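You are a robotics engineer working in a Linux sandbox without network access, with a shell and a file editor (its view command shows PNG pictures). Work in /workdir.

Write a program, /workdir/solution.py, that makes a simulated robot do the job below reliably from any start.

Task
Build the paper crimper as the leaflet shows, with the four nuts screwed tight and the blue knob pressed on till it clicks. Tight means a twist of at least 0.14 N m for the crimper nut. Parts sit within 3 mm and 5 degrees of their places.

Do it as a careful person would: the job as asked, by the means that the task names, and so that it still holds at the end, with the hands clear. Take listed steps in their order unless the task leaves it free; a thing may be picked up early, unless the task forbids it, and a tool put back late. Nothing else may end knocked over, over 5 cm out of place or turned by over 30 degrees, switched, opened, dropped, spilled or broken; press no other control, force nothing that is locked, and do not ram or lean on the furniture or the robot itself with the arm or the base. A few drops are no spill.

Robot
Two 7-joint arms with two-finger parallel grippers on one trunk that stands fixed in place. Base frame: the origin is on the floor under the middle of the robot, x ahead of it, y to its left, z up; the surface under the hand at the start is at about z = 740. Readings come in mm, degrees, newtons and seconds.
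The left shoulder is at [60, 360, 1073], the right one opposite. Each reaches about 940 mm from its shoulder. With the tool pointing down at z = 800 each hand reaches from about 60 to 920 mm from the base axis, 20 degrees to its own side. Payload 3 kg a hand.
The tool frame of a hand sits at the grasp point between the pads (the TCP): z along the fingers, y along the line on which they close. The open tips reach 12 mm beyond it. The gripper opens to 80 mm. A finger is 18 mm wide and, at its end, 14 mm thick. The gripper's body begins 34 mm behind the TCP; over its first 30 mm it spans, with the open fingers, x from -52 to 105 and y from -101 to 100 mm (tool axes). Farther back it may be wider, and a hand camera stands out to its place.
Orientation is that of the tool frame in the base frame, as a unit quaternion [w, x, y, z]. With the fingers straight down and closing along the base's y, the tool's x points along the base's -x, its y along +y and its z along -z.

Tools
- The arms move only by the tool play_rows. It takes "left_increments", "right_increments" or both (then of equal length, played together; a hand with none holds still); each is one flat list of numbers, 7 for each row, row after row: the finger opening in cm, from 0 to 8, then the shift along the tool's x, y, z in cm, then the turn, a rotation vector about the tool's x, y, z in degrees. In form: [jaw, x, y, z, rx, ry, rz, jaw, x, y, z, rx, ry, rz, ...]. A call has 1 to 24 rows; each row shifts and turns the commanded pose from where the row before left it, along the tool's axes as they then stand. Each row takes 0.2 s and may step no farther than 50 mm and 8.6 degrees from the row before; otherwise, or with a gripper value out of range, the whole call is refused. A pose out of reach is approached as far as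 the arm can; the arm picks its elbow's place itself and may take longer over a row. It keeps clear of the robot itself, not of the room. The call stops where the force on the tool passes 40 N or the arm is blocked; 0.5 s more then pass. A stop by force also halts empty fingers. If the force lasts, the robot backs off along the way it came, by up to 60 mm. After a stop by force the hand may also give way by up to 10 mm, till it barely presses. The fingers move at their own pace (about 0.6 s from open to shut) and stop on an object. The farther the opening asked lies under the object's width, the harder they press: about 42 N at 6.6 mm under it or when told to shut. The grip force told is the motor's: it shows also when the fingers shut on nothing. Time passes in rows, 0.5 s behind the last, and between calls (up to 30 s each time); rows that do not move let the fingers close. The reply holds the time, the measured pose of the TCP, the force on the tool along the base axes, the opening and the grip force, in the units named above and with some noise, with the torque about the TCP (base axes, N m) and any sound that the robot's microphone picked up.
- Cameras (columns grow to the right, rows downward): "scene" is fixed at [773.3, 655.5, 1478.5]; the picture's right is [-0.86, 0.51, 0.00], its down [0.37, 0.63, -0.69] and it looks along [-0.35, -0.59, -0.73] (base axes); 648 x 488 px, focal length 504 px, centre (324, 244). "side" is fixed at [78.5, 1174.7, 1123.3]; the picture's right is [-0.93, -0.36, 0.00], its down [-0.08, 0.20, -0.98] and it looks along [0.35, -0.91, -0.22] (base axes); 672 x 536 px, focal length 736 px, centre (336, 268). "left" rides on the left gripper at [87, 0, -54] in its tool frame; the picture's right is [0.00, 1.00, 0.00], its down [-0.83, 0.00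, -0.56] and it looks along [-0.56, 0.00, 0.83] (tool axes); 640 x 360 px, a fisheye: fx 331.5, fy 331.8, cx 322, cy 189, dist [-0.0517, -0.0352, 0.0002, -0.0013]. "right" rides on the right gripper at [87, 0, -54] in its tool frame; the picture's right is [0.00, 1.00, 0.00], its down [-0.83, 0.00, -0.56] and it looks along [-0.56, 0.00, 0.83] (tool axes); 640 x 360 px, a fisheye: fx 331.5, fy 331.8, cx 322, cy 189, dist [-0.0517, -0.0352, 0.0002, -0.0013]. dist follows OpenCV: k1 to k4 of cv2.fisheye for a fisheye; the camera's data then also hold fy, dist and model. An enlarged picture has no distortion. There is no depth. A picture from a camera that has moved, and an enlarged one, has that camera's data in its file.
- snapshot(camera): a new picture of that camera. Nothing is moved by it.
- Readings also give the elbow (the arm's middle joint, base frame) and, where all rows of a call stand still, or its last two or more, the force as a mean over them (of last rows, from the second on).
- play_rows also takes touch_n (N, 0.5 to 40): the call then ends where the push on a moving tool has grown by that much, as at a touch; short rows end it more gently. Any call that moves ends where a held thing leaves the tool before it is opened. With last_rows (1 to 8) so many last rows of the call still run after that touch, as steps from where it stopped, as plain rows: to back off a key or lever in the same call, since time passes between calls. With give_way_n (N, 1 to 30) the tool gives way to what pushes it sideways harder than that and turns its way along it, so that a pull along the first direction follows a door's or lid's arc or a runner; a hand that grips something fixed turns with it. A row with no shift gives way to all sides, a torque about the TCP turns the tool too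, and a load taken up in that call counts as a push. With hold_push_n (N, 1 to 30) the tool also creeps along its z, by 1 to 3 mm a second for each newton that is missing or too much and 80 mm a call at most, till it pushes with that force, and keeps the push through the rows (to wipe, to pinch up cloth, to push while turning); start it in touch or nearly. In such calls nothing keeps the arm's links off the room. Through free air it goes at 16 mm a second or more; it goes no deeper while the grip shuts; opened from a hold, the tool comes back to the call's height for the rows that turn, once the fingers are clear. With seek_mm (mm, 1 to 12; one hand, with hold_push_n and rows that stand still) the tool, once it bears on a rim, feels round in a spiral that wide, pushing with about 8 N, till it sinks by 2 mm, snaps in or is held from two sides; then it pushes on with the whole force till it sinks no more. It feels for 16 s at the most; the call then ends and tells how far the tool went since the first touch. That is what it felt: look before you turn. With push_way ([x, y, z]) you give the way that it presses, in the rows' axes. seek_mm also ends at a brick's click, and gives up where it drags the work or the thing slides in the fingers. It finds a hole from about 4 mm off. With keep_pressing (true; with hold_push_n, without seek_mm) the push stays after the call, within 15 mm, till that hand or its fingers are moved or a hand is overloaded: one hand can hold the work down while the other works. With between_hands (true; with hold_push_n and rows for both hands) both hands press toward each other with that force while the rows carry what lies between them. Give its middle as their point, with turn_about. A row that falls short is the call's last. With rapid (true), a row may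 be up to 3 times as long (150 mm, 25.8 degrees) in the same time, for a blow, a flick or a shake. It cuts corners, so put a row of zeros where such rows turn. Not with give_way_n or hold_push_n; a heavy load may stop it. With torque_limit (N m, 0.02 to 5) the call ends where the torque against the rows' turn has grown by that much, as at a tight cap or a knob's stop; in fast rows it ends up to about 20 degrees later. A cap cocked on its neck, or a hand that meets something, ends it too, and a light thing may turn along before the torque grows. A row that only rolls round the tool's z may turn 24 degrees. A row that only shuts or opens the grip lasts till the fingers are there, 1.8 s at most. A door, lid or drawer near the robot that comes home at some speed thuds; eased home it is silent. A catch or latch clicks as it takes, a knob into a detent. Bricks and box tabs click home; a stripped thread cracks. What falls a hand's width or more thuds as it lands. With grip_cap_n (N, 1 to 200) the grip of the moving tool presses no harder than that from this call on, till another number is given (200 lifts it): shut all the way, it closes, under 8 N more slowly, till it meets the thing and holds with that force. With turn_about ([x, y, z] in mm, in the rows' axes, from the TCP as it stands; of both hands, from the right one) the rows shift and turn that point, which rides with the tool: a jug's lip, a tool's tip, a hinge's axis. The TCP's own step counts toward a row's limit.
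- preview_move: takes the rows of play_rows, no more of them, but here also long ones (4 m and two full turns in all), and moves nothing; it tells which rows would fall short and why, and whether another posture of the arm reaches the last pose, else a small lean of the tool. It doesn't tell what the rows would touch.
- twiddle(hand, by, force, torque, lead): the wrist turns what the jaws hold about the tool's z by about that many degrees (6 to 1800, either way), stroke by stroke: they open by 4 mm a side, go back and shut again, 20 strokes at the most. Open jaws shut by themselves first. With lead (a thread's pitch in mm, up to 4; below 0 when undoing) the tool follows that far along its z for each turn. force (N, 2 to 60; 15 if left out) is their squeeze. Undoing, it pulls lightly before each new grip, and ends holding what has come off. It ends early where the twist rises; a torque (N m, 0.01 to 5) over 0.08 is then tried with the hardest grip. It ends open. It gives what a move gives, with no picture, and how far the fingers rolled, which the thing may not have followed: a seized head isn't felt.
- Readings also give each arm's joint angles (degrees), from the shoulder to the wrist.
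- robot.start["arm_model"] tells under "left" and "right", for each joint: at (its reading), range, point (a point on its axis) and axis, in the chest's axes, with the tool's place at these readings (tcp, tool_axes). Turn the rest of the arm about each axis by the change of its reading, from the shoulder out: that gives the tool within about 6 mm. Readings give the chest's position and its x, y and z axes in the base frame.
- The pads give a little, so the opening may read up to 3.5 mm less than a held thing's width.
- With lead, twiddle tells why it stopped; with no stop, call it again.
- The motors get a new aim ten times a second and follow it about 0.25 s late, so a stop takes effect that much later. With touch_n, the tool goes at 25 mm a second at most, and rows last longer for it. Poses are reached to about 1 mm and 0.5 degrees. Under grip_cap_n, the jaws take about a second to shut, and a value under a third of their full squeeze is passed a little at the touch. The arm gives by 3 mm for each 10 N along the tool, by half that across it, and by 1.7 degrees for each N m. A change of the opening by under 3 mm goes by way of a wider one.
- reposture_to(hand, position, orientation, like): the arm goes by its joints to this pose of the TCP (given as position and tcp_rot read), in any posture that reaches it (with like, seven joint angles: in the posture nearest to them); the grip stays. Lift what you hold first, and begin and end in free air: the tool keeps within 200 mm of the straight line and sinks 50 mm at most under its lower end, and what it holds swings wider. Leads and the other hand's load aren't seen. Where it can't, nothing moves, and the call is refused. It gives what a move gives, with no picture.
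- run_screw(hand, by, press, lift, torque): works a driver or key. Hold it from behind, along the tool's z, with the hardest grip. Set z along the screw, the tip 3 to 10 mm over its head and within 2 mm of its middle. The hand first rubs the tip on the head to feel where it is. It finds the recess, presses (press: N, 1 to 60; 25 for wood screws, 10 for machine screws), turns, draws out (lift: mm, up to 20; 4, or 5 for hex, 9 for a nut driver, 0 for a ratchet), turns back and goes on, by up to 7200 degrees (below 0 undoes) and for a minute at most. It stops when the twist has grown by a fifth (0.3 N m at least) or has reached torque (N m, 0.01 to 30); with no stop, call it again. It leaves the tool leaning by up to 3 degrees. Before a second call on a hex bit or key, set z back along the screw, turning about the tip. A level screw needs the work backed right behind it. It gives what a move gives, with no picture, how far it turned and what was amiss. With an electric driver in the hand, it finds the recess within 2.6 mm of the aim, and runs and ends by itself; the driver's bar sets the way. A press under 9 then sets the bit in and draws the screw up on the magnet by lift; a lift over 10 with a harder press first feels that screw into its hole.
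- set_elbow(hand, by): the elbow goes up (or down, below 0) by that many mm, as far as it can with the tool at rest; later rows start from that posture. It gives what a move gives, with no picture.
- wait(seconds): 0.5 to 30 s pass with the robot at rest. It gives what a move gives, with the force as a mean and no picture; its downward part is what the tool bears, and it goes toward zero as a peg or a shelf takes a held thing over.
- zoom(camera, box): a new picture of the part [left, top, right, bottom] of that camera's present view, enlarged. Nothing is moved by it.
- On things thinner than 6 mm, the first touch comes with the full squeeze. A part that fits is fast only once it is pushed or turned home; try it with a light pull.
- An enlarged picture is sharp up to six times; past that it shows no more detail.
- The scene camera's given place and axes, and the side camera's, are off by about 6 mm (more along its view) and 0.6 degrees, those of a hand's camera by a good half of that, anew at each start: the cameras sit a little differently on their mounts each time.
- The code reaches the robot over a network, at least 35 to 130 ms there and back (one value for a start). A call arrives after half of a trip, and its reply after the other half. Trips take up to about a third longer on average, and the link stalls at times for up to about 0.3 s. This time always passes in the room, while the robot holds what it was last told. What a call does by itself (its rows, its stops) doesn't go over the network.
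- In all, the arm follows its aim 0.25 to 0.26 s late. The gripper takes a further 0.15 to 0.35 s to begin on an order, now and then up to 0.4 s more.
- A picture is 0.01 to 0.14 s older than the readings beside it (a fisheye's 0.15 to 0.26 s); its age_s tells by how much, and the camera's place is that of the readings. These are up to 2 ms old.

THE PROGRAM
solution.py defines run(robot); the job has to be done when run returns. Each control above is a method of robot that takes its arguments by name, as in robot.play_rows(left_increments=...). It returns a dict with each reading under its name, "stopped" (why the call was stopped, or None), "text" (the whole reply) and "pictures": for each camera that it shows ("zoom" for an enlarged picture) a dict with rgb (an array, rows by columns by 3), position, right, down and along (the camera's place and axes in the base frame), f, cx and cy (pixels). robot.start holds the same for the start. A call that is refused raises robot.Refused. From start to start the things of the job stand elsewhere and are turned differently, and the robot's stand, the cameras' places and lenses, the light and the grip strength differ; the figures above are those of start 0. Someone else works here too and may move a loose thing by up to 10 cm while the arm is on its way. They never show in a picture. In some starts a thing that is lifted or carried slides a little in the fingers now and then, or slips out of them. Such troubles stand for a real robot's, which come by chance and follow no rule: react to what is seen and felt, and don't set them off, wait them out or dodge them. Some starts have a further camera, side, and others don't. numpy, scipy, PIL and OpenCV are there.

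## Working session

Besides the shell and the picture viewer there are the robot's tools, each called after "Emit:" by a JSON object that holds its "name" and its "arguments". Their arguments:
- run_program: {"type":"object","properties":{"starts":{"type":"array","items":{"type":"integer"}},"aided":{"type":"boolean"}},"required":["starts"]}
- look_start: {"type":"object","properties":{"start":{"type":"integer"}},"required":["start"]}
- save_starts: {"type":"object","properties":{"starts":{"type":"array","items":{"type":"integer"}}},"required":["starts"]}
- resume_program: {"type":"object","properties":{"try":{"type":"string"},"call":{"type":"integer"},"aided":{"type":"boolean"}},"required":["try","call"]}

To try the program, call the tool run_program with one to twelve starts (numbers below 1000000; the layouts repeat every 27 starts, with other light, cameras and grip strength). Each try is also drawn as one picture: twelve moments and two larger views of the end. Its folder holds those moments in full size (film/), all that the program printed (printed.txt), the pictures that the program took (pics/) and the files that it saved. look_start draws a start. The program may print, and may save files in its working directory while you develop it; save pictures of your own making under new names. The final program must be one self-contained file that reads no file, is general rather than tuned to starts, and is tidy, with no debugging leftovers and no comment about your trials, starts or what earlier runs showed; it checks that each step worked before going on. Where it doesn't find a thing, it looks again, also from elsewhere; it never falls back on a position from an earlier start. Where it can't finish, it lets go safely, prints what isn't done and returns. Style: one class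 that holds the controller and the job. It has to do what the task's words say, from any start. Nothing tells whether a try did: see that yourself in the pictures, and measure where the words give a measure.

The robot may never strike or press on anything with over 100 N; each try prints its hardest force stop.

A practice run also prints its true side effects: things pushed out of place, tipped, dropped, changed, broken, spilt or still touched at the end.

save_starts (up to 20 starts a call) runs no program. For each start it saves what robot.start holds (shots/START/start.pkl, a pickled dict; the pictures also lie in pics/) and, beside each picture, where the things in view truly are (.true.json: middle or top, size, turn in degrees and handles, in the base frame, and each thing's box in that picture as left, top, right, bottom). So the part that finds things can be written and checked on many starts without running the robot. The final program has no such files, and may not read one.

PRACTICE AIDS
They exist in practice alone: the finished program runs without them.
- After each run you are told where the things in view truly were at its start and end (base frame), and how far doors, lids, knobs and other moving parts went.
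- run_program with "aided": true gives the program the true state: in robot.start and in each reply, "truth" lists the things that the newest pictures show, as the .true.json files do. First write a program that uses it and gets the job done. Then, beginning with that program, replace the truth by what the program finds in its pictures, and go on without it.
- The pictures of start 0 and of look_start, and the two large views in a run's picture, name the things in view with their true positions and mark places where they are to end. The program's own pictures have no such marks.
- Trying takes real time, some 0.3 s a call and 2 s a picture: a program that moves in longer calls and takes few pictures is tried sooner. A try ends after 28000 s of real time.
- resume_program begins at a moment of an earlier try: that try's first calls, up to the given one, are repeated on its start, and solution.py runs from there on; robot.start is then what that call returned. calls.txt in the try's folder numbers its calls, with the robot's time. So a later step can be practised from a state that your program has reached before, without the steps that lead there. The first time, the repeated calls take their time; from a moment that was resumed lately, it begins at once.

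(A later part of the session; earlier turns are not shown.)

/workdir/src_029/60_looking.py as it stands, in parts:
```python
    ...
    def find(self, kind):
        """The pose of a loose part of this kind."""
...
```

Emit:
{"name": "run_program", "arguments": {"starts": [162,163,164,165,169,170,174,176,177,180,183,185]}}

```text
start 162: the program ran to its end; ended at 1577 s after 955 calls; force stops 0; side effects: none; picture: runs/029_start162/film.png
truly, at the start (base frame, mm): lower bearing middle [434.0, 193.0, 761.0], turned 70.0 degrees; lower bearing middle [582.0, 190.0, 761.0], turned 96.0 degrees; drive roller middle [438.0, -328.0, 768.0], turned -177.0 degrees; middle bearing middle [436.0, -31.0, 762.0], turned -120.0 degrees; middle bearing middle [365.0, 261.0, 753.0], turned 177.0 degrees; top roller middle [508.0, -315.0, 768.0], turned -179.0 degrees; bearing cap middle [427.0, 81.0, 757.0], turned 93.0 degrees; bearing cap middle [727.0, 335.0, 748.0], turned 130.0 degrees; crimper nut middle [658.0, 211.0, 756.0], turned -2.0 degrees; crimper nut middle [427.0, 311.0, 750.0], turned 7.0 degrees; crimper nut middle [549.0, 46.0, 756.0], turned -175.0 degrees; crimper nut middle [410.0, -94.0, 756.0], turned 179.0 degrees; winding knob middle [637.0, -202.0, 764.0], turned -59.0 degrees; paper crimper leaflet middle [810.0, -68.0, 873.0], turned -90.0 degrees; crimper base middle [548.0, -80.0, 798.0], turned -90.0 degrees; paper crimper board middle [548.0, -80.0, 755.0], turned -90.0 degrees
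truly, at the end (base frame, mm): lower bearing middle [545.0, -142.0, 775.0], turned -90.0 degrees; lower bearing middle [546.0, -17.0, 775.0], turned 89.0 degrees; drive roller middle [546.0, -92.0, 787.0], turned -174.0 degrees; middle bearing middle [545.0, -142.0, 800.0], turned 90.0 degrees; middle bearing middle [546.0, -18.0, 800.0], turned -90.0 degrees; top roller middle [546.0, -80.0, 814.0], turned -171.0 degrees; bearing cap middle [545.0, -142.0, 822.0], turned -90.0 degrees; bearing cap middle [546.0, -17.0, 822.0], turned 90.0 degrees; crimper nut middle [570.0, -18.0, 838.0], turned -69.0 degrees; crimper nut middle [520.0, -142.0, 838.0], turned -68.0 degrees; crimper nut middle [520.0, -18.0, 838.0], turned 143.0 degrees; crimper nut middle [570.0, -142.0, 838.0], turned 171.0 degrees; winding knob middle [545.0, -181.0, 787.0], turned 179.0 degrees
The paper crimper is built.

start 163: the program ran to its end; ended at 1627 s after 1014 calls; force stops 0; side effects: none; picture: runs/029_start163/film.png
truly, at the start (base frame, mm): lower bearing middle [703.0, 328.0, 761.0], turned 113.0 degrees; lower bearing middle [434.0, -52.0, 761.0], turned -84.0 degrees; drive roller middle [438.0, -228.0, 768.0], turned -177.0 degrees; middle bearing middle [670.0, 196.0, 762.0], turned -16.0 degrees; middle bearing middle [448.0, 87.0, 762.0], turned 105.0 degrees; top roller middle [508.0, -215.0, 768.0], turned -179.0 degrees; bearing cap middle [416.0, 211.0, 757.0], turned -61.0 degrees; bearing cap middle [644.0, 467.0, 748.0], turned 97.0 degrees; crimper nut middle [417.0, 440.0, 747.0], turned 99.0 degrees; crimper nut middle [508.0, 341.0, 756.0], turned -135.0 degrees; crimper nut middle [420.0, 319.0, 756.0], turned 174.0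 degrees; crimper nut middle [532.0, 419.0, 747.0], turned 79.0 degrees; winding knob middle [638.0, -61.0, 764.0], turned -49.0 degrees; paper crimper leaflet middle [814.0, 32.0, 873.0], turned -90.0 degrees; crimper base middle [548.0, 20.0, 798.0], turned -90.0 degrees; paper crimper board middle [548.0, 20.0, 755.0], turned -90.0 degrees
truly, at the end (base frame, mm): lower bearing middle [546.0, 82.0, 775.0], turned 90.0 degrees; lower bearing middle [546.0, -41.0, 775.0], turned -90.0 degrees; drive roller middle [546.0, 8.0, 787.0], turned -2.0 degrees; middle bearing middle [546.0, 82.0, 800.0], turned -90.0 degrees; middle bearing middle [546.0, -41.0, 800.0], turned 90.0 degrees; top roller middle [546.0, 20.0, 814.0], turned -177.0 degrees; bearing cap middle [546.0, 82.0, 822.0], turned 90.0 degrees; bearing cap middle [547.0, -41.0, 822.0], turned 90.0 degrees; crimper nut middle [571.0, -42.0, 838.0], turned -3.0 degrees; crimper nut middle [521.0, 82.0, 838.0], turned 153.0 degrees; crimper nut middle [571.0, 82.0, 838.0], turned -157.0 degrees; crimper nut middle [521.0, -42.0, 838.0], turned 67.0 degrees; winding knob middle [546.0, -81.0, 787.0], turned 180.0 degrees
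The paper crimper is built.

start 164: the program ran to its end; ended at 1597 s after 997 calls; force stops 0; side effects: none; picture: runs/029_start164/film.png
truly, at the start (base frame, mm): lower bearing middle [586.0, 166.0, 761.0], turned -118.0 degrees; lower bearing middle [440.0, 434.0, 752.0], turned 101.0 degrees; drive roller middle [388.0, -278.0, 768.0], turned -177.0 degrees; middle bearing middle [538.0, 439.0, 753.0], turned -118.0 degrees; middle bearing middle [607.0, 373.0, 753.0], turned -83.0 degrees; top roller middle [458.0, -265.0, 768.0], turned -179.0 degrees; bearing cap middle [370.0, 218.0, 757.0], turned 139.0 degrees; bearing cap middle [450.0, 177.0, 757.0], turned 167.0 degrees; crimper nut middle [500.0, 80.0, 756.0], turned -100.0 degrees; crimper nut middle [736.0, 233.0, 747.0], turned 1.0 degrees; crimper nut middle [628.0, -17.0, 756.0], turned 95.0 degrees; crimper nut middle [343.0, 27.0, 756.0], turned -137.0 degrees; winding knob middle [415.0, -72.0, 764.0], turned 85.0 degrees; crimper base middle [498.0, -30.0, 798.0], turned -90.0 degrees; paper crimper board middle [498.0, -30.0, 755.0], turned -90.0 degrees; paper crimper leaflet middle [758.0, -30.0, 873.0], turned -90.0 degrees
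truly, at the end (base frame, mm): lower bearing middle [498.0, 30.0, 775.0], turned -91.0 degrees; lower bearing middle [497.0, -93.0, 775.0], turned -91.0 degrees; drive roller middle [497.0, -44.0, 787.0], turned -167.0 degrees; middle bearing middle [497.0, -94.0, 800.0], turned 89.0 degrees; middle bearing middle [498.0, 30.0, 800.0], turned -91.0 degrees; top roller middle [498.0, -33.0, 814.0], turned -178.0 degrees; bearing cap middle [497.0, -94.0, 822.0], turned 89.0 degrees; bearing cap middle [498.0, 30.0, 822.0], turned -91.0 degrees; crimper nut middle [473.0, 31.0, 838.0], turned -111.0 degrees; crimper nut middle [523.0, 30.0, 838.0], turned -47.0 degrees; crimper nut middle [471.0, -93.0, 838.0], turned -167.0 degrees; crimper nut middle [521.0, -94.0, 838.0], turned -127.0 degrees; winding knob middle [496.0, -133.0, 787.0], turned -1.0 degrees
The paper crimper is built.

start 165: the program ran to its end; ended at 1634 s after 982 calls; force stops 0; side effects: none; picture: runs/029_start165/film.png
truly, at the start (base frame, mm): lower bearing middle [358.0, 398.0, 752.0], turned -32.0 degrees; lower bearing middle [563.0, 60.0, 761.0], turned 142.0 degrees; drive roller middle [338.0, -278.0, 768.0], turned -177.0 degrees; middle bearing middle [256.0, 158.0, 748.0], turned 33.0 degrees; middle bearing middle [499.0, 343.0, 761.0], turned 178.0 degrees; top roller middle [408.0, -265.0, 768.0], turned -179.0 degrees; bearing cap middle [444.0, 413.0, 748.0], turned -21.0 degrees; bearing cap middle [456.0, 206.0, 757.0], turned -127.0 degrees; crimper nut middle [602.0, 336.0, 756.0], turned 74.0 degrees; crimper nut middle [326.0, 46.0, 756.0], turned 79.0 degrees; crimper nut middle [569.0, 210.0, 756.0], turned 135.0 degrees; crimper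 nut middle [341.0, 113.0, 756.0], turned -24.0 degrees; winding knob middle [568.0, -108.0, 764.0], turned -116.0 degrees; crimper base middle [448.0, -30.0, 798.0], turned -90.0 degrees; paper crimper board middle [448.0, -30.0, 755.0], turned -90.0 degrees; paper crimper leaflet middle [716.0, -33.0, 873.0], turned -89.0 degrees
truly, at the end (base frame, mm): lower bearing middle [446.0, -91.0, 775.0], turned 89.0 degrees; lower bearing middle [447.0, 34.0, 775.0], turned -91.0 degrees; drive roller middle [447.0, -41.0, 787.0], turned -2.0 degrees; middle bearing middle [448.0, 33.0, 800.0], turned -91.0 degrees; middle bearing middle [446.0, -90.0, 800.0], turned 89.0 degrees; top roller middle [448.0, -29.0, 814.0], turned -178.0 degrees; bearing cap middle [446.0, -90.0, 822.0], turned -91.0 degrees; bearing cap middle [448.0, 32.0, 822.0], turned -91.0 degrees; crimper nut middle [472.0, 33.0, 838.0], turned 95.0 degrees; crimper nut middle [422.0, 33.0, 838.0], turned 44.0 degrees; crimper nut middle [421.0, -91.0, 838.0], turned 110.0 degrees; crimper nut middle [471.0, -91.0, 838.0], turned -55.0 degrees; winding knob middle [446.0, -130.0, 787.0], turned 179.0 degrees
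The paper crimper is built.

start 169: the program ran to its end; ended at 1685 s after 991 calls; force stops 0; side effects: none; picture: runs/029_start169/film.png
truly, at the start (base frame, mm): lower bearing middle [445.0, 127.0, 761.0], turned -61.0 degrees; lower bearing middle [317.0, -106.0, 761.0], turned 64.0 degrees; drive roller middle [338.0, -278.0, 768.0], turned -177.0 degrees; middle bearing middle [384.0, 257.0, 762.0], turned -77.0 degrees; middle bearing middle [309.0, 178.0, 762.0], turned 23.0 degrees; top roller middle [408.0, -265.0, 768.0], turned -178.0 degrees; bearing cap middle [314.0, 10.0, 757.0], turned -109.0 degrees; bearing cap middle [537.0, 67.0, 757.0], turned -153.0 degrees; crimper nut middle [514.0, 413.0, 747.0], turned 83.0 degrees; crimper nut middle [266.0, 87.0, 747.0], turned -103.0 degrees; crimper nut middle [382.0, 349.0, 750.0], turned -122.0 degrees; crimper nut middle [466.0, -150.0, 756.0], turned 99.0 degrees; winding knob middle [557.0, -17.0, 764.0], turned 166.0 degrees; crimper base middle [448.0, -30.0, 798.0], turned -90.0 degrees; paper crimper board middle [448.0, -30.0, 755.0], turned -90.0 degrees; paper crimper leaflet middle [716.0, -50.0, 873.0], turned -88.0 degrees
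truly, at the end (base frame, mm): lower bearing middle [446.0, -91.0, 775.0], turned -91.0 degrees; lower bearing middle [447.0, 33.0, 775.0], turned 89.0 degrees; drive roller middle [447.0, -42.0, 787.0], turned -128.0 degrees; middle bearing middle [446.0, -91.0, 800.0], turned 89.0 degrees; middle bearing middle [447.0, 33.0, 800.0], turned 89.0 degrees; top roller middle [447.0, -29.0, 814.0], turned -171.0 degrees; bearing cap middle [446.0, -91.0, 822.0], turned 89.0 degrees; bearing cap middle [448.0, 32.0, 822.0], turned -91.0 degrees; crimper nut middle [421.0, -92.0, 838.0], turned 7.0 degrees; crimper nut middle [423.0, 32.0, 838.0], turned 171.0 degrees; crimper nut middle [471.0, -92.0, 838.0], turned 37.0 degrees; crimper nut middle [473.0, 32.0, 838.0], turned 80.0 degrees; winding knob middle [446.0, -130.0, 787.0], turned 180.0 degrees
The paper crimper is built.

start 170: the program ran to its end; ended at 1563 s after 929 calls; force stops 0; side effects: none; picture: runs/029_start170/film.png
truly, at the start (base frame, mm): lower bearing middle [539.0, 336.0, 761.0], turned -105.0 degrees; lower bearing middle [515.0, 39.0, 761.0], turned -58.0 degrees; drive roller middle [538.0, -278.0, 768.0], turned -178.0 degrees; middle bearing middle [638.0, 321.0, 762.0], turned 158.0 degrees; middle bearing middle [767.0, 386.0, 753.0], turned 45.0 degrees; top roller middle [608.0, -265.0, 768.0], turned -179.0 degrees; bearing cap middle [515.0, 215.0, 757.0], turned 71.0 degrees; bearing cap middle [785.0, 91.0, 757.0], turned -179.0 degrees; crimper nut middle [516.0, 425.0, 747.0], turned 172.0 degrees; crimper nut middle [556.0, 112.0, 756.0], turned 168.0 degrees; crimper nut middle [654.0, 127.0, 756.0], turned -60.0 degrees; crimper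 nut middle [801.0, 255.0, 756.0], turned -171.0 degrees; winding knob middle [686.0, -288.0, 764.0], turned 140.0 degrees; crimper base middle [648.0, -30.0, 798.0], turned -90.0 degrees; paper crimper board middle [648.0, -30.0, 755.0], turned -90.0 degrees; paper crimper leaflet middle [908.0, -30.0, 873.0], turned -90.0 degrees
truly, at the end (base frame, mm): lower bearing middle [646.0, 34.0, 775.0], turned -89.0 degrees; lower bearing middle [647.0, -91.0, 775.0], turned -89.0 degrees; drive roller middle [647.0, -41.0, 787.0], turned -177.0 degrees; middle bearing middle [645.0, 33.0, 800.0], turned -89.0 degrees; middle bearing middle [647.0, -91.0, 800.0], turned 91.0 degrees; top roller middle [646.0, -29.0, 814.0], turned -178.0 degrees; bearing cap middle [645.0, 33.0, 822.0], turned 91.0 degrees; bearing cap middle [647.0, -91.0, 822.0], turned 91.0 degrees; crimper nut middle [672.0, -90.0, 838.0], turned 7.0 degrees; crimper nut middle [620.0, 33.0, 838.0], turned 175.0 degrees; crimper nut middle [670.0, 34.0, 838.0], turned -100.0 degrees; crimper nut middle [622.0, -91.0, 838.0], turned -53.0 degrees; winding knob middle [648.0, -129.0, 787.0], turned 1.0 degrees
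The paper crimper is built.

start 174: the program ran to its end; ended at 1596 s after 963 calls; force stops 0; side effects: none; picture: runs/029_start174/film.png
truly, at the start (base frame, mm): lower bearing middle [311.0, 286.0, 761.0], turned -112.0 degrees; lower bearing middle [312.0, 385.0, 752.0], turned 139.0 degrees; drive roller middle [338.0, -278.0, 768.0], turned -177.0 degrees; middle bearing middle [622.0, 301.0, 760.0], turned -56.0 degrees; middle bearing middle [407.0, 135.0, 762.0], turned -97.0 degrees; top roller middle [408.0, -265.0, 768.0], turned -179.0 degrees; bearing cap middle [270.0, 170.0, 748.0], turned 14.0 degrees; bearing cap middle [296.0, 50.0, 757.0], turned -4.0 degrees; crimper nut middle [548.0, -24.0, 756.0], turned -177.0 degrees; crimper nut middle [503.0, 211.0, 756.0], turned 142.0 degrees; crimper nut middle [684.0, 246.0, 747.0], turned -46.0 degrees; crimper nut middle [397.0, 422.0, 747.0], turned 93.0 degrees; winding knob middle [502.0, -285.0, 764.0], turned 16.0 degrees; crimper base middle [448.0, -30.0, 798.0], turned -90.0 degrees; paper crimper board middle [448.0, -30.0, 755.0], turned -90.0 degrees; paper crimper leaflet middle [708.0, -30.0, 873.0], turned -90.0 degrees
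truly, at the end (base frame, mm): lower bearing middle [446.0, 34.0, 775.0], turned -91.0 degrees; lower bearing middle [445.0, -91.0, 775.0], turned -90.0 degrees; drive roller middle [446.0, -40.0, 787.0], turned -169.0 degrees; middle bearing middle [446.0, 34.0, 800.0], turned 89.0 degrees; middle bearing middle [445.0, -91.0, 800.0], turned 90.0 degrees; top roller middle [446.0, -28.0, 814.0], turned 180.0 degrees; bearing cap middle [446.0, 33.0, 822.0], turned -90.0 degrees; bearing cap middle [445.0, -90.0, 822.0], turned -91.0 degrees; crimper nut middle [470.0, -91.0, 838.0], turned -77.0 degrees; crimper nut middle [471.0, 33.0, 838.0], turned 112.0 degrees; crimper nut middle [420.0, -91.0, 838.0], turned -88.0 degrees; crimper nut middle [421.0, 33.0, 838.0], turned -6.0 degrees; winding knob middle [445.0, -129.0, 787.0], turned 179.0 degrees
The paper crimper is built.

start 176: the program ran to its end; ended at 1608 s after 1021 calls; force stops 0; side effects: none; picture: runs/029_start176/film.png
truly, at the start (base frame, mm): lower bearing middle [409.0, 112.0, 761.0], turned 27.0 degrees; lower bearing middle [563.0, -64.0, 761.0], turned -112.0 degrees; drive roller middle [338.0, -278.0, 768.0], turned -177.0 degrees; middle bearing middle [280.0, 93.0, 761.0], turned -62.0 degrees; middle bearing middle [299.0, 305.0, 762.0], turned 75.0 degrees; top roller middle [408.0, -265.0, 768.0], turned -179.0 degrees; bearing cap middle [297.0, 25.0, 757.0], turned -124.0 degrees; bearing cap middle [454.0, 362.0, 748.0], turned 73.0 degrees; crimper nut middle [542.0, 229.0, 756.0], turned -148.0 degrees; crimper nut middle [307.0, 417.0, 747.0], turned 114.0 degrees; crimper nut middle [267.0, 160.0, 747.0], turned 77.0 degrees; crimper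 nut middle [585.0, 85.0, 756.0], turned -8.0 degrees; winding knob middle [559.0, -261.0, 764.0], turned 164.0 degrees; paper crimper leaflet middle [716.0, -2.0, 873.0], turned -90.0 degrees; crimper base middle [448.0, -30.0, 798.0], turned -90.0 degrees; paper crimper board middle [448.0, -30.0, 755.0], turned -90.0 degrees
truly, at the end (base frame, mm): lower bearing middle [448.0, 32.0, 775.0], turned 89.0 degrees; lower bearing middle [446.0, -93.0, 775.0], turned 89.0 degrees; drive roller middle [447.0, -43.0, 787.0], turned -143.0 degrees; middle bearing middle [447.0, 32.0, 800.0], turned -91.0 degrees; middle bearing middle [446.0, -92.0, 800.0], turned -90.0 degrees; top roller middle [447.0, -30.0, 814.0], turned -93.0 degrees; bearing cap middle [446.0, -92.0, 822.0], turned 89.0 degrees; bearing cap middle [448.0, 32.0, 822.0], turned 89.0 degrees; crimper nut middle [472.0, 31.0, 838.0], turned 173.0 degrees; crimper nut middle [421.0, -92.0, 838.0], turned -36.0 degrees; crimper nut middle [471.0, -93.0, 838.0], turned -6.0 degrees; crimper nut middle [422.0, 32.0, 838.0], turned -67.0 degrees; winding knob middle [447.0, -131.0, 787.0], turned 0.0 degrees
The paper crimper is built.

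start 177: the program ran to its end; ended at 1745 s after 1180 calls; force stops 0; side effects: none; picture: runs/029_start177/film.png
truly, at the start (base frame, mm): lower bearing middle [263.0, 16.0, 752.0], turned 177.0 degrees; lower bearing middle [599.0, 327.0, 761.0], turned -40.0 degrees; drive roller middle [338.0, -278.0, 768.0], turned -177.0 degrees; middle bearing middle [445.0, 201.0, 762.0], turned 149.0 degrees; middle bearing middle [255.0, 290.0, 748.0], turned 116.0 degrees; top roller middle [408.0, -265.0, 768.0], turned -178.0 degrees; bearing cap middle [584.0, 141.0, 757.0], turned 2.0 degrees; bearing cap middle [462.0, 389.0, 748.0], turned 140.0 degrees; crimper nut middle [537.0, 370.0, 747.0], turned -52.0 degrees; crimper nut middle [328.0, 99.0, 756.0], turned -112.0 degrees; crimper nut middle [357.0, 400.0, 747.0], turned 129.0 degrees; crimper nut middle [535.0, -11.0, 756.0], turned -15.0 degrees; winding knob middle [562.0, -309.0, 764.0], turned -141.0 degrees; paper crimper leaflet middle [715.0, -22.0, 873.0], turned -89.0 degrees; crimper base middle [448.0, -30.0, 798.0], turned -90.0 degrees; paper crimper board middle [448.0, -30.0, 755.0], turned -90.0 degrees
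truly, at the end (base frame, mm): lower bearing middle [445.0, -94.0, 775.0], turned 89.0 degrees; lower bearing middle [446.0, 31.0, 775.0], turned 89.0 degrees; drive roller middle [446.0, -43.0, 787.0], turned -150.0 degrees; middle bearing middle [447.0, 31.0, 800.0], turned -91.0 degrees; middle bearing middle [445.0, -94.0, 800.0], turned 89.0 degrees; top roller middle [446.0, -31.0, 814.0], turned -99.0 degrees; bearing cap middle [447.0, 30.0, 822.0], turned -91.0 degrees; bearing cap middle [444.0, -93.0, 822.0], turned 89.0 degrees; crimper nut middle [421.0, 31.0, 838.0], turned -62.0 degrees; crimper nut middle [469.0, -94.0, 838.0], turned -158.0 degrees; crimper nut middle [419.0, -93.0, 838.0], turned -37.0 degrees; crimper nut middle [471.0, 30.0, 838.0], turned 82.0 degrees; winding knob middle [444.0, -132.0, 787.0], turned -1.0 degrees
The paper crimper is built.

start 180: the program ran to its end; ended at 1483 s after 913 calls; force stops 0; side effects: none; picture: runs/029_start180/film.png
truly, at the start (base frame, mm): lower bearing middle [394.0, 133.0, 761.0], turned -98.0 degrees; lower bearing middle [522.0, 377.0, 748.0], turned 47.0 degrees; drive roller middle [388.0, -278.0, 768.0], turned -177.0 degrees; middle bearing middle [602.0, 11.0, 762.0], turned 40.0 degrees; middle bearing middle [638.0, 241.0, 762.0], turned 171.0 degrees; top roller middle [458.0, -265.0, 768.0], turned -179.0 degrees; bearing cap middle [373.0, 260.0, 757.0], turned 119.0 degrees; bearing cap middle [314.0, -26.0, 748.0], turned 47.0 degrees; crimper nut middle [413.0, 27.0, 756.0], turned 92.0 degrees; crimper nut middle [507.0, 190.0, 756.0], turned -37.0 degrees; crimper nut middle [444.0, 238.0, 756.0], turned 126.0 degrees; crimper nut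 middle [703.0, 216.0, 747.0], turned 113.0 degrees; winding knob middle [478.0, 95.0, 764.0], turned 141.0 degrees; crimper base middle [498.0, -30.0, 798.0], turned -90.0 degrees; paper crimper board middle [498.0, -30.0, 755.0], turned -90.0 degrees; paper crimper leaflet middle [758.0, -30.0, 873.0], turned -90.0 degrees
truly, at the end (base frame, mm): lower bearing middle [496.0, -90.0, 775.0], turned 89.0 degrees; lower bearing middle [497.0, 34.0, 775.0], turned 90.0 degrees; drive roller middle [496.0, -40.0, 787.0], turned -145.0 degrees; middle bearing middle [496.0, -90.0, 800.0], turned -90.0 degrees; middle bearing middle [496.0, 34.0, 800.0], turned -90.0 degrees; top roller middle [496.0, -28.0, 814.0], turned -94.0 degrees; bearing cap middle [496.0, -90.0, 822.0], turned 90.0 degrees; bearing cap middle [496.0, 33.0, 822.0], turned 90.0 degrees; crimper nut middle [472.0, 34.0, 838.0], turned 51.0 degrees; crimper nut middle [471.0, -90.0, 838.0], turned -77.0 degrees; crimper nut middle [522.0, 34.0, 838.0], turned 61.0 degrees; crimper nut middle [521.0, -90.0, 838.0], turned -156.0 degrees; winding knob middle [496.0, -129.0, 787.0], turned 180.0 degrees
The paper crimper is built.

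start 183: the program ran to its end; ended at 1620 s after 973 calls; force stops 0; side effects: none; picture: runs/029_start183/film.png
truly, at the start (base frame, mm): lower bearing middle [511.0, 134.0, 761.0], turned -8.0 degrees; lower bearing middle [475.0, 39.0, 761.0], turned 115.0 degrees; drive roller middle [338.0, -328.0, 768.0], turned -177.0 degrees; middle bearing middle [249.0, 209.0, 748.0], turned -8.0 degrees; middle bearing middle [564.0, 102.0, 762.0], turned -14.0 degrees; top roller middle [408.0, -315.0, 768.0], turned -179.0 degrees; bearing cap middle [396.0, 158.0, 757.0], turned 100.0 degrees; bearing cap middle [497.0, 336.0, 748.0], turned 119.0 degrees; crimper nut middle [360.0, -9.0, 756.0], turned -61.0 degrees; crimper nut middle [566.0, 220.0, 756.0], turned 25.0 degrees; crimper nut middle [542.0, 2.0, 756.0], turned -180.0 degrees; crimper nut middle [521.0, -191.0, 756.0], turned 85.0 degrees; winding knob middle [574.0, -239.0, 764.0], turned 172.0 degrees; paper crimper leaflet middle [708.0, -80.0, 873.0], turned -90.0 degrees; crimper base middle [448.0, -80.0, 798.0], turned -90.0 degrees; paper crimper board middle [448.0, -80.0, 755.0], turned -90.0 degrees
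truly, at the end (base frame, mm): lower bearing middle [447.0, -141.0, 775.0], turned -91.0 degrees; lower bearing middle [447.0, -17.0, 775.0], turned 90.0 degrees; drive roller middle [447.0, -92.0, 787.0], turned -143.0 degrees; middle bearing middle [447.0, -141.0, 800.0], turned 90.0 degrees; middle bearing middle [447.0, -18.0, 800.0], turned -90.0 degrees; top roller middle [447.0, -80.0, 814.0], turned -162.0 degrees; bearing cap middle [446.0, -141.0, 822.0], turned -90.0 degrees; bearing cap middle [447.0, -18.0, 822.0], turned 90.0 degrees; crimper nut middle [422.0, -17.0, 838.0], turned -111.0 degrees; crimper nut middle [472.0, -17.0, 838.0], turned 23.0 degrees; crimper nut middle [422.0, -141.0, 838.0], turned -87.0 degrees; crimper nut middle [472.0, -141.0, 838.0], turned 68.0 degrees; winding knob middle [447.0, -180.0, 787.0], turned 0.0 degrees
The paper crimper is built.

start 185: the program ran to its end; ended at 1561 s after 892 calls; force stops 0; side effects: none; picture: runs/029_start185/film.png
truly, at the start (base frame, mm): lower bearing middle [569.0, 13.0, 761.0], turned 115.0 degrees; lower bearing middle [506.0, -207.0, 761.0], turned 158.0 degrees; drive roller middle [488.0, -378.0, 768.0], turned -177.0 degrees; middle bearing middle [604.0, 313.0, 753.0], turned -33.0 degrees; middle bearing middle [491.0, -68.0, 762.0], turned -91.0 degrees; top roller middle [558.0, -365.0, 768.0], turned -179.0 degrees; bearing cap middle [695.0, -129.0, 757.0], turned 61.0 degrees; bearing cap middle [718.0, 212.0, 757.0], turned 167.0 degrees; crimper nut middle [643.0, 235.0, 756.0], turned -13.0 degrees; crimper nut middle [450.0, 140.0, 756.0], turned -178.0 degrees; crimper nut middle [604.0, 85.0, 756.0], turned 36.0 degrees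; crimper nut middle [695.0, 300.0, 747.0], turned -19.0 degrees; winding knob middle [624.0, -282.0, 764.0], turned 134.0 degrees; crimper base middle [598.0, -130.0, 798.0], turned -90.0 degrees; paper crimper board middle [598.0, -130.0, 755.0], turned -90.0 degrees; paper crimper leaflet middle [861.0, -77.0, 873.0], turned -90.0 degrees
truly, at the end (base frame, mm): lower bearing middle [596.0, -68.0, 775.0], turned 91.0 degrees; lower bearing middle [597.0, -191.0, 775.0], turned 91.0 degrees; drive roller middle [597.0, -142.0, 787.0], turned -166.0 degrees; middle bearing middle [596.0, -68.0, 800.0], turned 91.0 degrees; middle bearing middle [597.0, -191.0, 800.0], turned -90.0 degrees; top roller middle [596.0, -130.0, 814.0], turned -179.0 degrees; bearing cap middle [596.0, -191.0, 822.0], turned 90.0 degrees; bearing cap middle [596.0, -68.0, 822.0], turned -90.0 degrees; crimper nut middle [620.0, -67.0, 838.0], turned -32.0 degrees; crimper nut middle [571.0, -192.0, 838.0], turned 96.0 degrees; crimper nut middle [570.0, -68.0, 838.0], turned -60.0 degrees; crimper nut middle [621.0, -191.0, 838.0], turned 141.0 degrees; winding knob middle [597.0, -231.0, 787.0], turned 0.0 degrees
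The paper crimper is built.
```

```bash
cd /workdir; md5sum solution.py runs/029_start162/solution.py; ls runs/029_start162; sed -n '1,3p;$p' runs/029_start162/calls.txt | cut -c1-300; for s in 162 163 164 165 169 170 174 176 177 180 183 185; do f=runs/029_start$s/calls.txt; echo "$s snap $(grep -ci -e snap[^s] -e 'snap$' $f) thud $(grep -c thud $f) left-tool $(grep -c 'left the tool' $f) crack $(grep -c crack $f) twiddle $(grep -c twiddle $f) lines $(wc -l <$f)"; done
```

```text
f648c51f2dceeb69880720bfaefbe9d2  solution.py
f648c51f2dceeb69880720bfaefbe9d2  runs/029_start162/solution.py
calls.txt
film
film.png
pics
printed.txt
solution.py
1 1.8 s play_rows
2 3.4 s play_rows
3 4.1 s play_rows
955 1576.8 s play_rows
162 snap 0 thud 0 left-tool 0 crack 0 twiddle 9 lines 955
163 snap 0 thud 0 left-tool 0 crack 0 twiddle 8 lines 1014
164 snap 0 thud 0 left-tool 0 crack 0 twiddle 10 lines 997
165 snap 0 thud 0 left-tool 0 crack 0 twiddle 10 lines 982
169 snap 0 thud 0 left-tool 0 crack 0 twiddle 10 lines 991
170 snap 0 thud 0 left-tool 0 crack 0 twiddle 10 lines 929
174 snap 0 thud 0 left-tool 0 crack 0 twiddle 9 lines 963
176 snap 0 thud 0 left-tool 0 crack 0 twiddle 10 lines 1020
177 snap 0 thud 0 left-tool 0 crack 0 twiddle 9 lines 1180
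180 snap 0 thud 0 left-tool 0 crack 0 twiddle 8 lines 913
183 snap 0 thud 0 left-tool 0 crack 0 twiddle 9 lines 973
185 snap 0 thud 0 left-tool 0 crack 0 twiddle 10 lines 892
```

View /workdir/runs/029_start177/film.png

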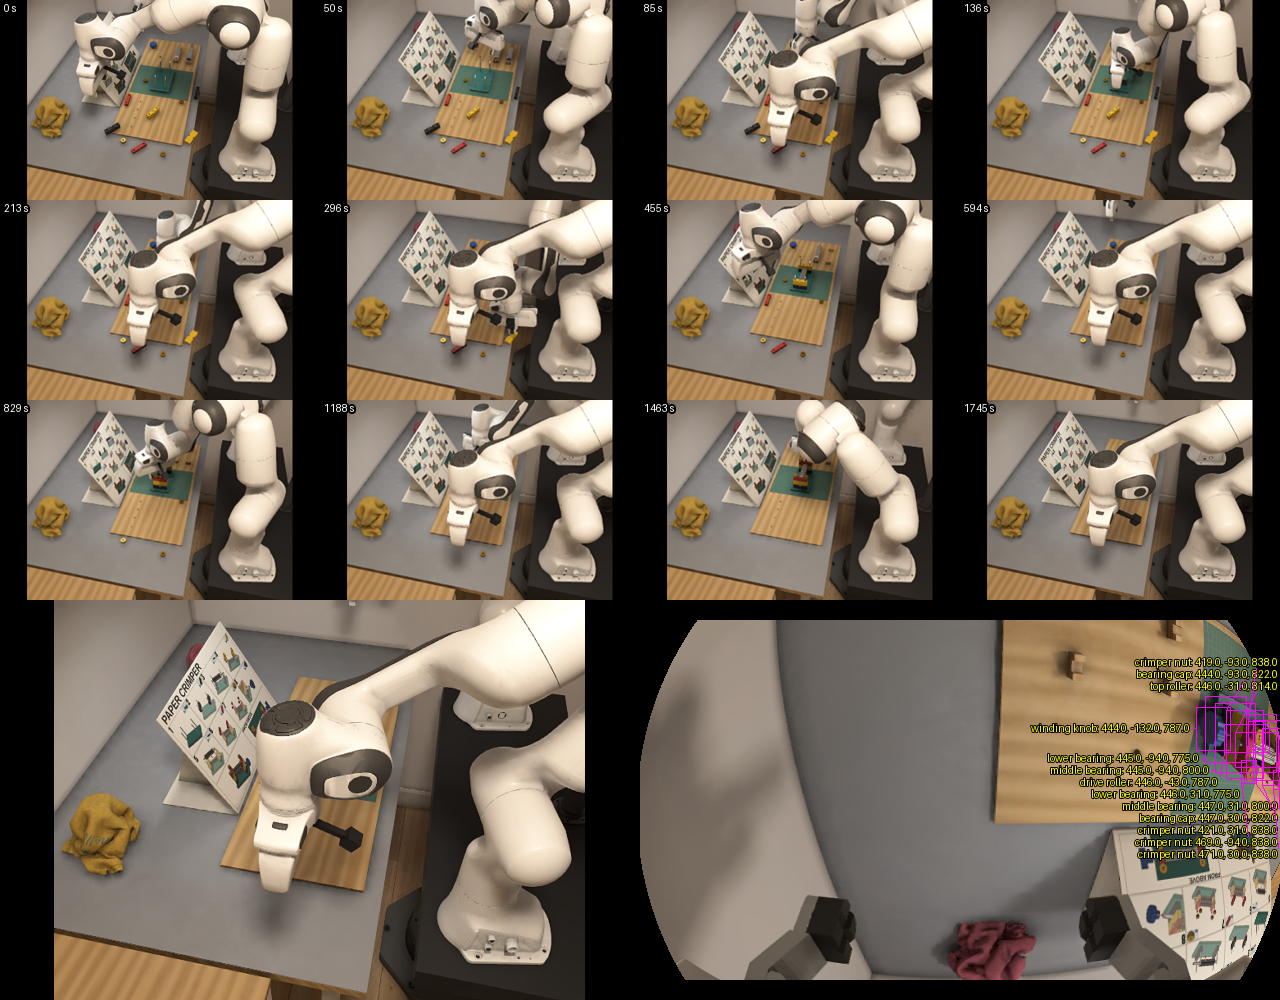

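```bash
cd /workdir; python - <<'E'
import re,glob,json
for s in (162,163,164,165,169,170,174,176,177,180,183,185):
    L=[l.split() for l in open(f'runs/029_start{s}/calls.txt')]
    code={'play_rows':'.','zoom':'z','snapshot':'S','preview_move':'?','reposture_to':'','twiddle':'T'}
    seq=''.join(code.get(l[3],'!') for l in L)
    surv=[m.start() for m in re.finditer(r'(?:S\.+){5}S\.',seq)]
    tail=seq[seq.rfind('T'):]
    print(s,'snapshots',seq.count('S'),'survey-like',surv,'previews',seq.count('?'))
    print('    ',re.sub(r'\.{4,}',lambda m:f'({len(m.group())})',tail))
E
ls runs/029_start177/pics | wc -l; ls runs/029_start177/pics | head -5
```

```text
162 snapshots 50 survey-like [4] previews 56
     T(6)zz(15)?..Sz..Sz??(6)z(11)zz(14)zz(4)
163 snapshots 57 survey-like [] previews 59
     T(4)zz(24)?...Sz...Sz??(4)z(17)?..Sz..Sz..??(5)z(11)zz(14)zz(4)
164 snapshots 47 survey-like [4] previews 60
     T(4)zz(23)?...Sz...Sz..??(7)z(13)?..Sz...Sz..??(7)zS...?..Sz...Sz?...Sz...Sz..??(5)z(13)zz(14)zz(4)
165 snapshots 46 survey-like [4] previews 57
     T(7)zz(13)?..Sz..Sz??(4)z(11)zz(14)zz(4)
169 snapshots 47 survey-like [4] previews 56
     T(6)zz(26)?...Sz...Sz..??(5)z(12)?..Sz...Sz.??(6)z(13)zz(14)zz(4)
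170 snapshots 50 survey-like [4] previews 57
     T...zz(16)?...Sz...Sz??(5)z(11)zz(14)zz(4)
174 snapshots 51 survey-like [3] previews 57
     T(6)zz(20)?...Sz..Sz??(4)z(10)zz(14)zz(4)
176 snapshots 52 survey-like [4, 147] previews 56
     T...zz(17)?...Sz..Sz??(4)z(10)zz(14)zz(4)
177 snapshots 58 survey-like [3] previews 68
     T(6)zz(19)?..Sz..Sz??(4)zS?...Sz..Sz?..Sz...Sz??(5)z(11)zz(9)zzzz(6)zzzz...zzzz...zzzz?...Sz...Sz?...Sz..Sz??(7)z(9)zzzzz(14)zz(4)
180 snapshots 43 survey-like [4] previews 56
     T(4)zz(12)?...Sz..Sz..??(8)z(14)zz(14)zz(4)
183 snapshots 41 survey-like [3] previews 54
     T(7)zz(21)?..Sz..Sz??(5)z(10)zz(14)zz(4)
185 snapshots 42 survey-like [3] previews 53
     T...zz(16)?..Sz...Sz??(4)z(10)zz(14)zz(4)
456
000_left.json
000_left.png
000_right.json
000_right.png
000_scene.json
```

```bash
cd /workdir; python - <<'E'
import re,glob,cv2,numpy as np
code={'play_rows':'.','zoom':'z','snapshot':'S','preview_move':'?','reposture_to':'','twiddle':'T'}
for s in (162,163,164,165,169,170,174,176,177,180,183,185):
    L=[l.split() for l in open(f'runs/029_start{s}/calls.txt')]
    seq=''.join(code.get(l[3],'!') for l in L)
    seq=re.sub(r'\?*\.*S\.*z\.+Sz\.*','F',seq); seq=seq.replace('?','')
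    seq=re.sub(r'\.+',lambda m:str(len(m.group())),seq)
    print(s,seq[seq.find('F'):].replace('F',' F'))
fs=sorted(f for f in glob.glob('runs/029_start177/pics/*.png'))[-36:]
ims=[]
for f in fs:
    im=cv2.resize(cv2.imread(f),(210,190)); cv2.putText(im,f.split('/')[-1][:-4],(3,14),0,.45,(0,255,255),1); ims.append(im)
cv2.imwrite('v/e177.png',np.vstack([np.hstack(ims[i:i+6]) for i in range(0,36,6)]))
E
```

```text
162  F4z10zz9zz F6z11zz10zz F4S9zSSSS9zz F6z11zz10zz2 F6z11S2S5S2S4S2S F5z10zz9zz2 F4z9zSSSS9zzz2 F6z11zzzzz9zz2 F4z10zz9zz2 F5z8zzzzz11zSz4T4zz4T4zz4T4zz26 F5z10zz12zz4T6zz4T4zz15 F4z8zz12zz4T6zz4T7zz13 F6z12zz13zz4T8zz4T6zz15 F6z11zz14zz4
163  F4z9zz9zz2 F3z9zz9zz F4S9zSSSS9zz2 F5z9zz9zz2 F4z10zz9zz2 F4z10zSSSS9zz2 F5z11zz9zz F5z11S3S3S3S4S3S F4z F F3z9zz11zz4T6zz4T6zz32 F4z9zz8zz11zz4T6zz4T4zz31 F6z10Sz11zz4T7zz4T7zz31 F5z9Sz12zSz4T6zSz4T4zz24 F4z17 F5z11zz14zz4
164  F3z9zzzzz9zz F3z11zz9zz3 F6z9zSSSS9zz F3z10zz9zz F4z12zz9zz3 F4z10zSSSS9zz2 F4z10zz9zz F6z10zz8zz9zz2 F6z9zz11zz4T4zz4T4zz4T3zz18 F5z9zz11zz4T8zz4T6zz16 F4z9zz11zz4T4zz4T4zz4T3zz16 F5z11zz11zz4T6zz4T4zz23 F7z13 F7zS3 F F5z13zz14zz4
165  F4z13zz9zz F F6z15 F7z11zz9zz2 F5z10zSSSS9zz F4z10zz10zz F6z10zz9zz F5z9zSSSS9zz F3z9zzzzz8zz9zz F4z9zz9zz F6z10Sz11zz4T4zz4T4zz4T5zz21 F5z9zz10zz4T4zz4T5zz4T3zz26 F5z10zz11zz4T7zz4T6zz17 F5z10Sz11zz4T7zz4T7zz13 F4z11zz14zz4
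169  F5z10zz9zz F5z9zz9zz F6z10zSSSS9zz F5z11zz9zz2 F6z10zz8zz9zz F6z9zSSSS9zz F6z10zz9zz F6z12zz9zz F4z9Szzzz11zz4T4zz4T4zz4T4zz27 F6z10Sz11zz4T5zz4T4zz4T4zz26 F5z9Sz11zz4T7zz4T6zz16 F4z12SSz11zz4T7zz4T6zz26 F5z12 F6z13zz14zz4
170  F3z9zz10zz F5z9zz9zz F5S10zSSSS9zz2 F4z11zz9zz F4z11zz9zz2 F4z10zSSSS9zz2 F4z10zzzzz9zz F4z F F5z8zz11zz4T7zz4T5zz23 F5z9zz11zSz4T7zz4T4zz25 F4zS F4z11zz14zz4T4zz4T4zz4T4zz26 F F5z11zz14zSz4T5zz4T4zz4T3zz16 F5z11zz14zz4
174  F7z12zz9zz2 F6z9zz9zz F F6z9zSSSS9zz F6z11zz10zz2 F5z13S2S3S2S2S2S F5z11zz10zz2 F5z8zSSSS9zz F6z10zz9zz2 F6z10zz9zz F3z10zzzzz11zz4T4zz4T4zz4T3zz15 F5z9zz11zz4T8zz4T6zz13 F5z9zz11zz4T7zz4T5zz22 F4z10Sz12zz4T7zz4T6zz20 F4z10zz14zz4
176  F5z11zz10zz5S3S4S2S4S3S2 F5z11zz9zz3 F6z10SSSSS9Sz F6z11zz9zz2 F6z9zz9zz F5z9SSSSS9Sz F6z11zz9zz2 F4z7 F5z10zz9zz F4z8zz8zz12zz4T7zz4T7zz25 F4z9zz11zz4T7zz4T6zz32 F6z10zz8zz11zz4T4zz4T4zz4T4zz24 F8z12zz11zz4T4zz4T5zz4T3zz17 F4z10zz14zz4
177  F5z12zz9zz5S3S3S3S2S2S F6z10zz9zz F5z9zSSSS9zz F13 F5z11z3z4zzzz8z3z4z9zz2 F4z11zz9zz2 F6z9zSSSS9zz F4z11zz9zz F5z10zz9zz3 F5z11zz11zz4T7zz4T6zz32 F4z9zz11zz4T7zz4T7zz32 F6z9zzzzz8zz12zz4T4zz4T5zSz4T3zz33 F5z11zz12zz4T8zz4T6zz19 F4zS F F5z11zz9zzzz6zzzz3zzzz3zzzz F F7z9zzzzz14zz4
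180  F6z13zz10zz F5z11zzzzz9zz F6z9zSSSS9zz F6z11zz9zz2 F6z10zz10zz2 F4z10zSSSS9zz2 F5z11zz9zz F6z13 F3z9zzzzz10zz2 F3z9zz10zz4T7zz4T6zz17 F3z9zz11zz4T7zz4T6zz15 F3z9Sz12zz4T7zz4T6zz13 F5z12zz14zz4T6zz4T4zz12 F8z14zz14zz4
183  F4z11zz9zz F5z9zz9zz F F5z9zSSSS9zz F4z10zz9zz F7z11zz9zz F5z8zS9zz2 F7z12zz9zz2 F5z11zz9zz2 F5z9zz11zz4T7zz4T7zz32 F5z8zz11zz4T7zz4T6zz34 F7z9zz8zz11zSz4T5zz4T4zSz4T3zz34 F7z10zz10zz4T7zz4T7zz21 F5z10zz14zz4
185  F5z10zz9zz2 F5z10zz9zz F4S9zSSSS9zz F4z10zz9zz2 F4z10zz9zz2 F4z10zSSSS9zz2 F4z10zz9zz2 F4z9zz9zz2 F4z10zz13zz4T6zz4T6zz28 F5z10zz11zz4T4zz4T4zz4T3zz18 F3z8zz11zz4T6zz4T4zz14 F5z13zz14zSz4T4zz4T4zz4T3zz16 F4z10zz14zz4
```

View /workdir/v/e177.png

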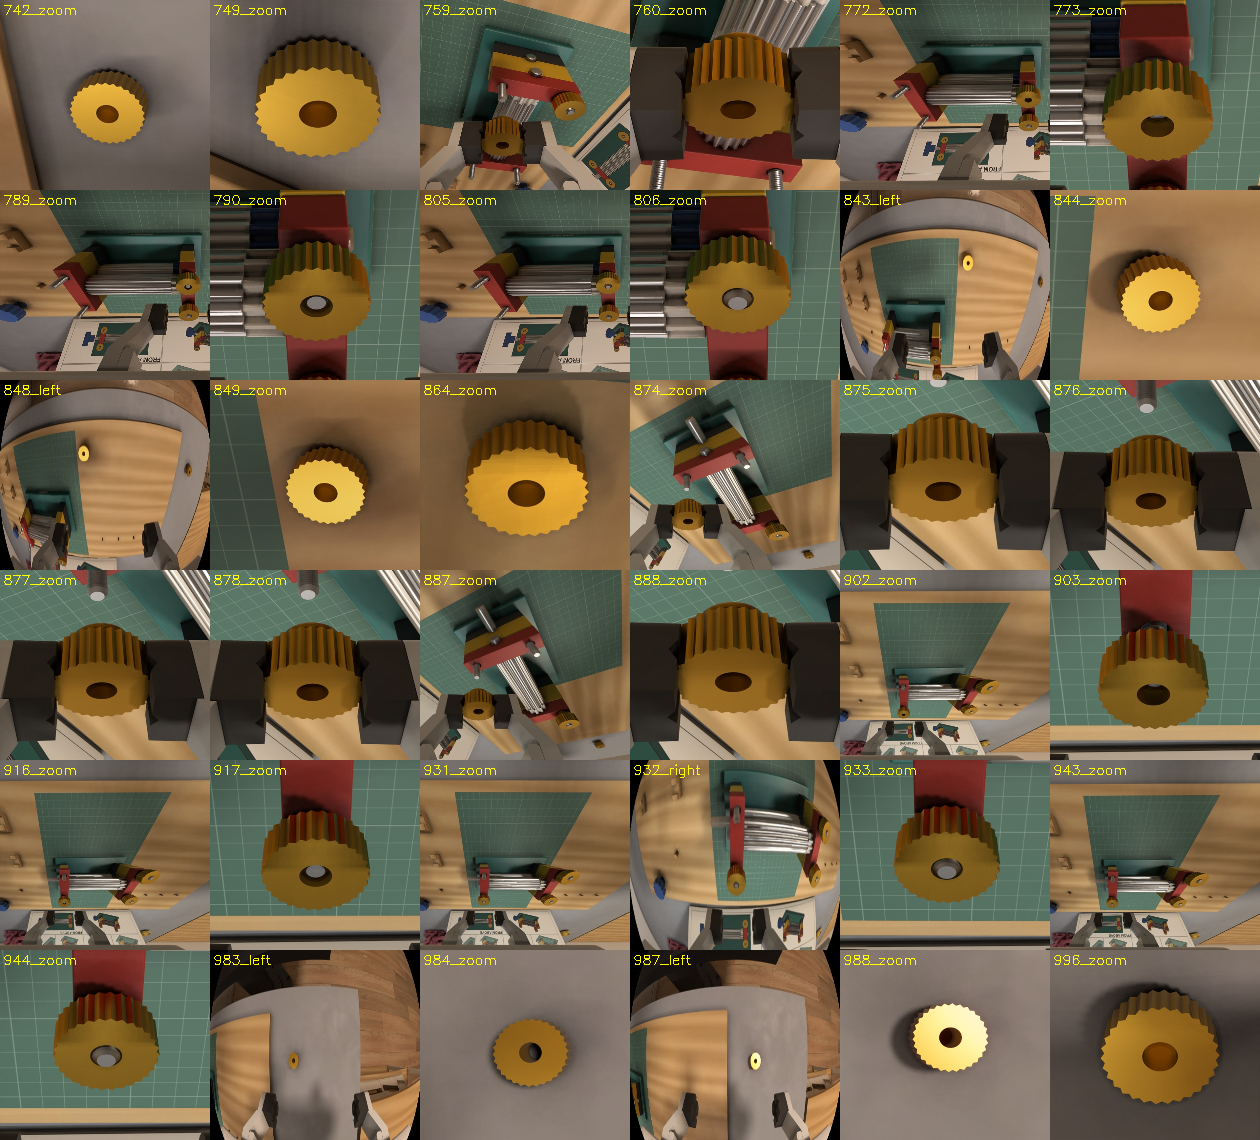

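```bash
cd /workdir; python - <<'E'
import re,glob,cv2,numpy as np
def sheet(items,name):
    ims=[]
    for s,f in items:
        im=cv2.imread(f); h,w=im.shape[:2]; k=200/max(h,w); im=cv2.resize(im,(int(w*k),int(h*k)),interpolation=cv2.INTER_AREA)
        c=np.zeros((200,200,3),np.uint8); c[:im.shape[0],:im.shape[1]]=im
        cv2.putText(c,f"{s} "+f.split('/')[-1][:-4],(3,14),0,.45,(0,255,255),1); ims.append(c)
    while len(ims)%7: ims.append(ims[0]*0)
    cv2.imwrite(name,np.vstack([np.hstack(ims[i:i+7]) for i in range(0,len(ims),7)]))
def pics(s): return sorted(((int(f.split('/')[-1].split('_')[0]),f) for f in glob.glob(f'runs/029_start{s}/pics/*.png')))
sheet([(177,f) for n,f in pics(177)][-42:],'v/e177.png')
code={'play_rows':'.','zoom':'z','snapshot':'S','preview_move':'?','reposture_to':'r','twiddle':'T'}
items=[]
for s in (162,163,174,176):
    L=[l.split() for l in open(f'runs/029_start{s}/calls.txt')]
    seq=''.join(code.get(l[3],'!') for l in L)
    ms=[m for m in re.finditer(r'z[.r]{7,}S[.r]+S[.r]+S|z[.r]{7,8}\?[.r]+Sz',seq) if m.start()>140]
    for m in ms[:1]:
        P=[(n,f) for n,f in pics(s) if n>=m.start()]
        print(s,m.start(),seq[m.start()-3:m.start()+75], [l[1] for l in L[m.start():m.start()+16]])
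        items+=[(s,P[i][1]) for i in ((0,1,2,7,8,10,11) if s!=176 else range(7))]
sheet(items,'v/e_other.png')
E
```

```text
162 302 ...z.........r..S..S.r....S..S.r...S..S?..Sz..Sz??.....z..........zz.........z ['312.3', '313.9', '316.4', '318.0', '319.5', '320.5', '321.4', '324.2', '325.4', '327.6', '328.9', '329.6', '330.4', '330.5', '331.9', '332.7']
163 435 ...z...........S...S...S...S.r...S...S?..Sz...Sz??....z...........Sz.......... ['437.8', '439.3', '441.1', '442.7', '444.3', '445.3', '446.1', '447.3', '448.5', '450.7', '452.3', '453.1', '453.2', '454.9', '455.7', '456.5']
174 322 ...z.............S..S...S..S.r.S..S?..Sz...Sz??.....z...........zz..........zz ['346.5', '348.1', '349.9', '351.2', '352.8', '353.8', '354.6', '357.2', '358.4', '360.6', '361.9', '364.1', '364.9', '365.6', '365.7', '367.3']
176 491 ...z.......?...Sz..Sz??.....z.......r...zz.........zz?...Sz..Sz??....z........ ['508.2', '509.2', '511.0', '512.5', '514.5', '515.5', '516.7', '517.8', '517.9', '520.1', '522.0', '522.8', '522.8', '523.0', '524.2', '525.0']
```

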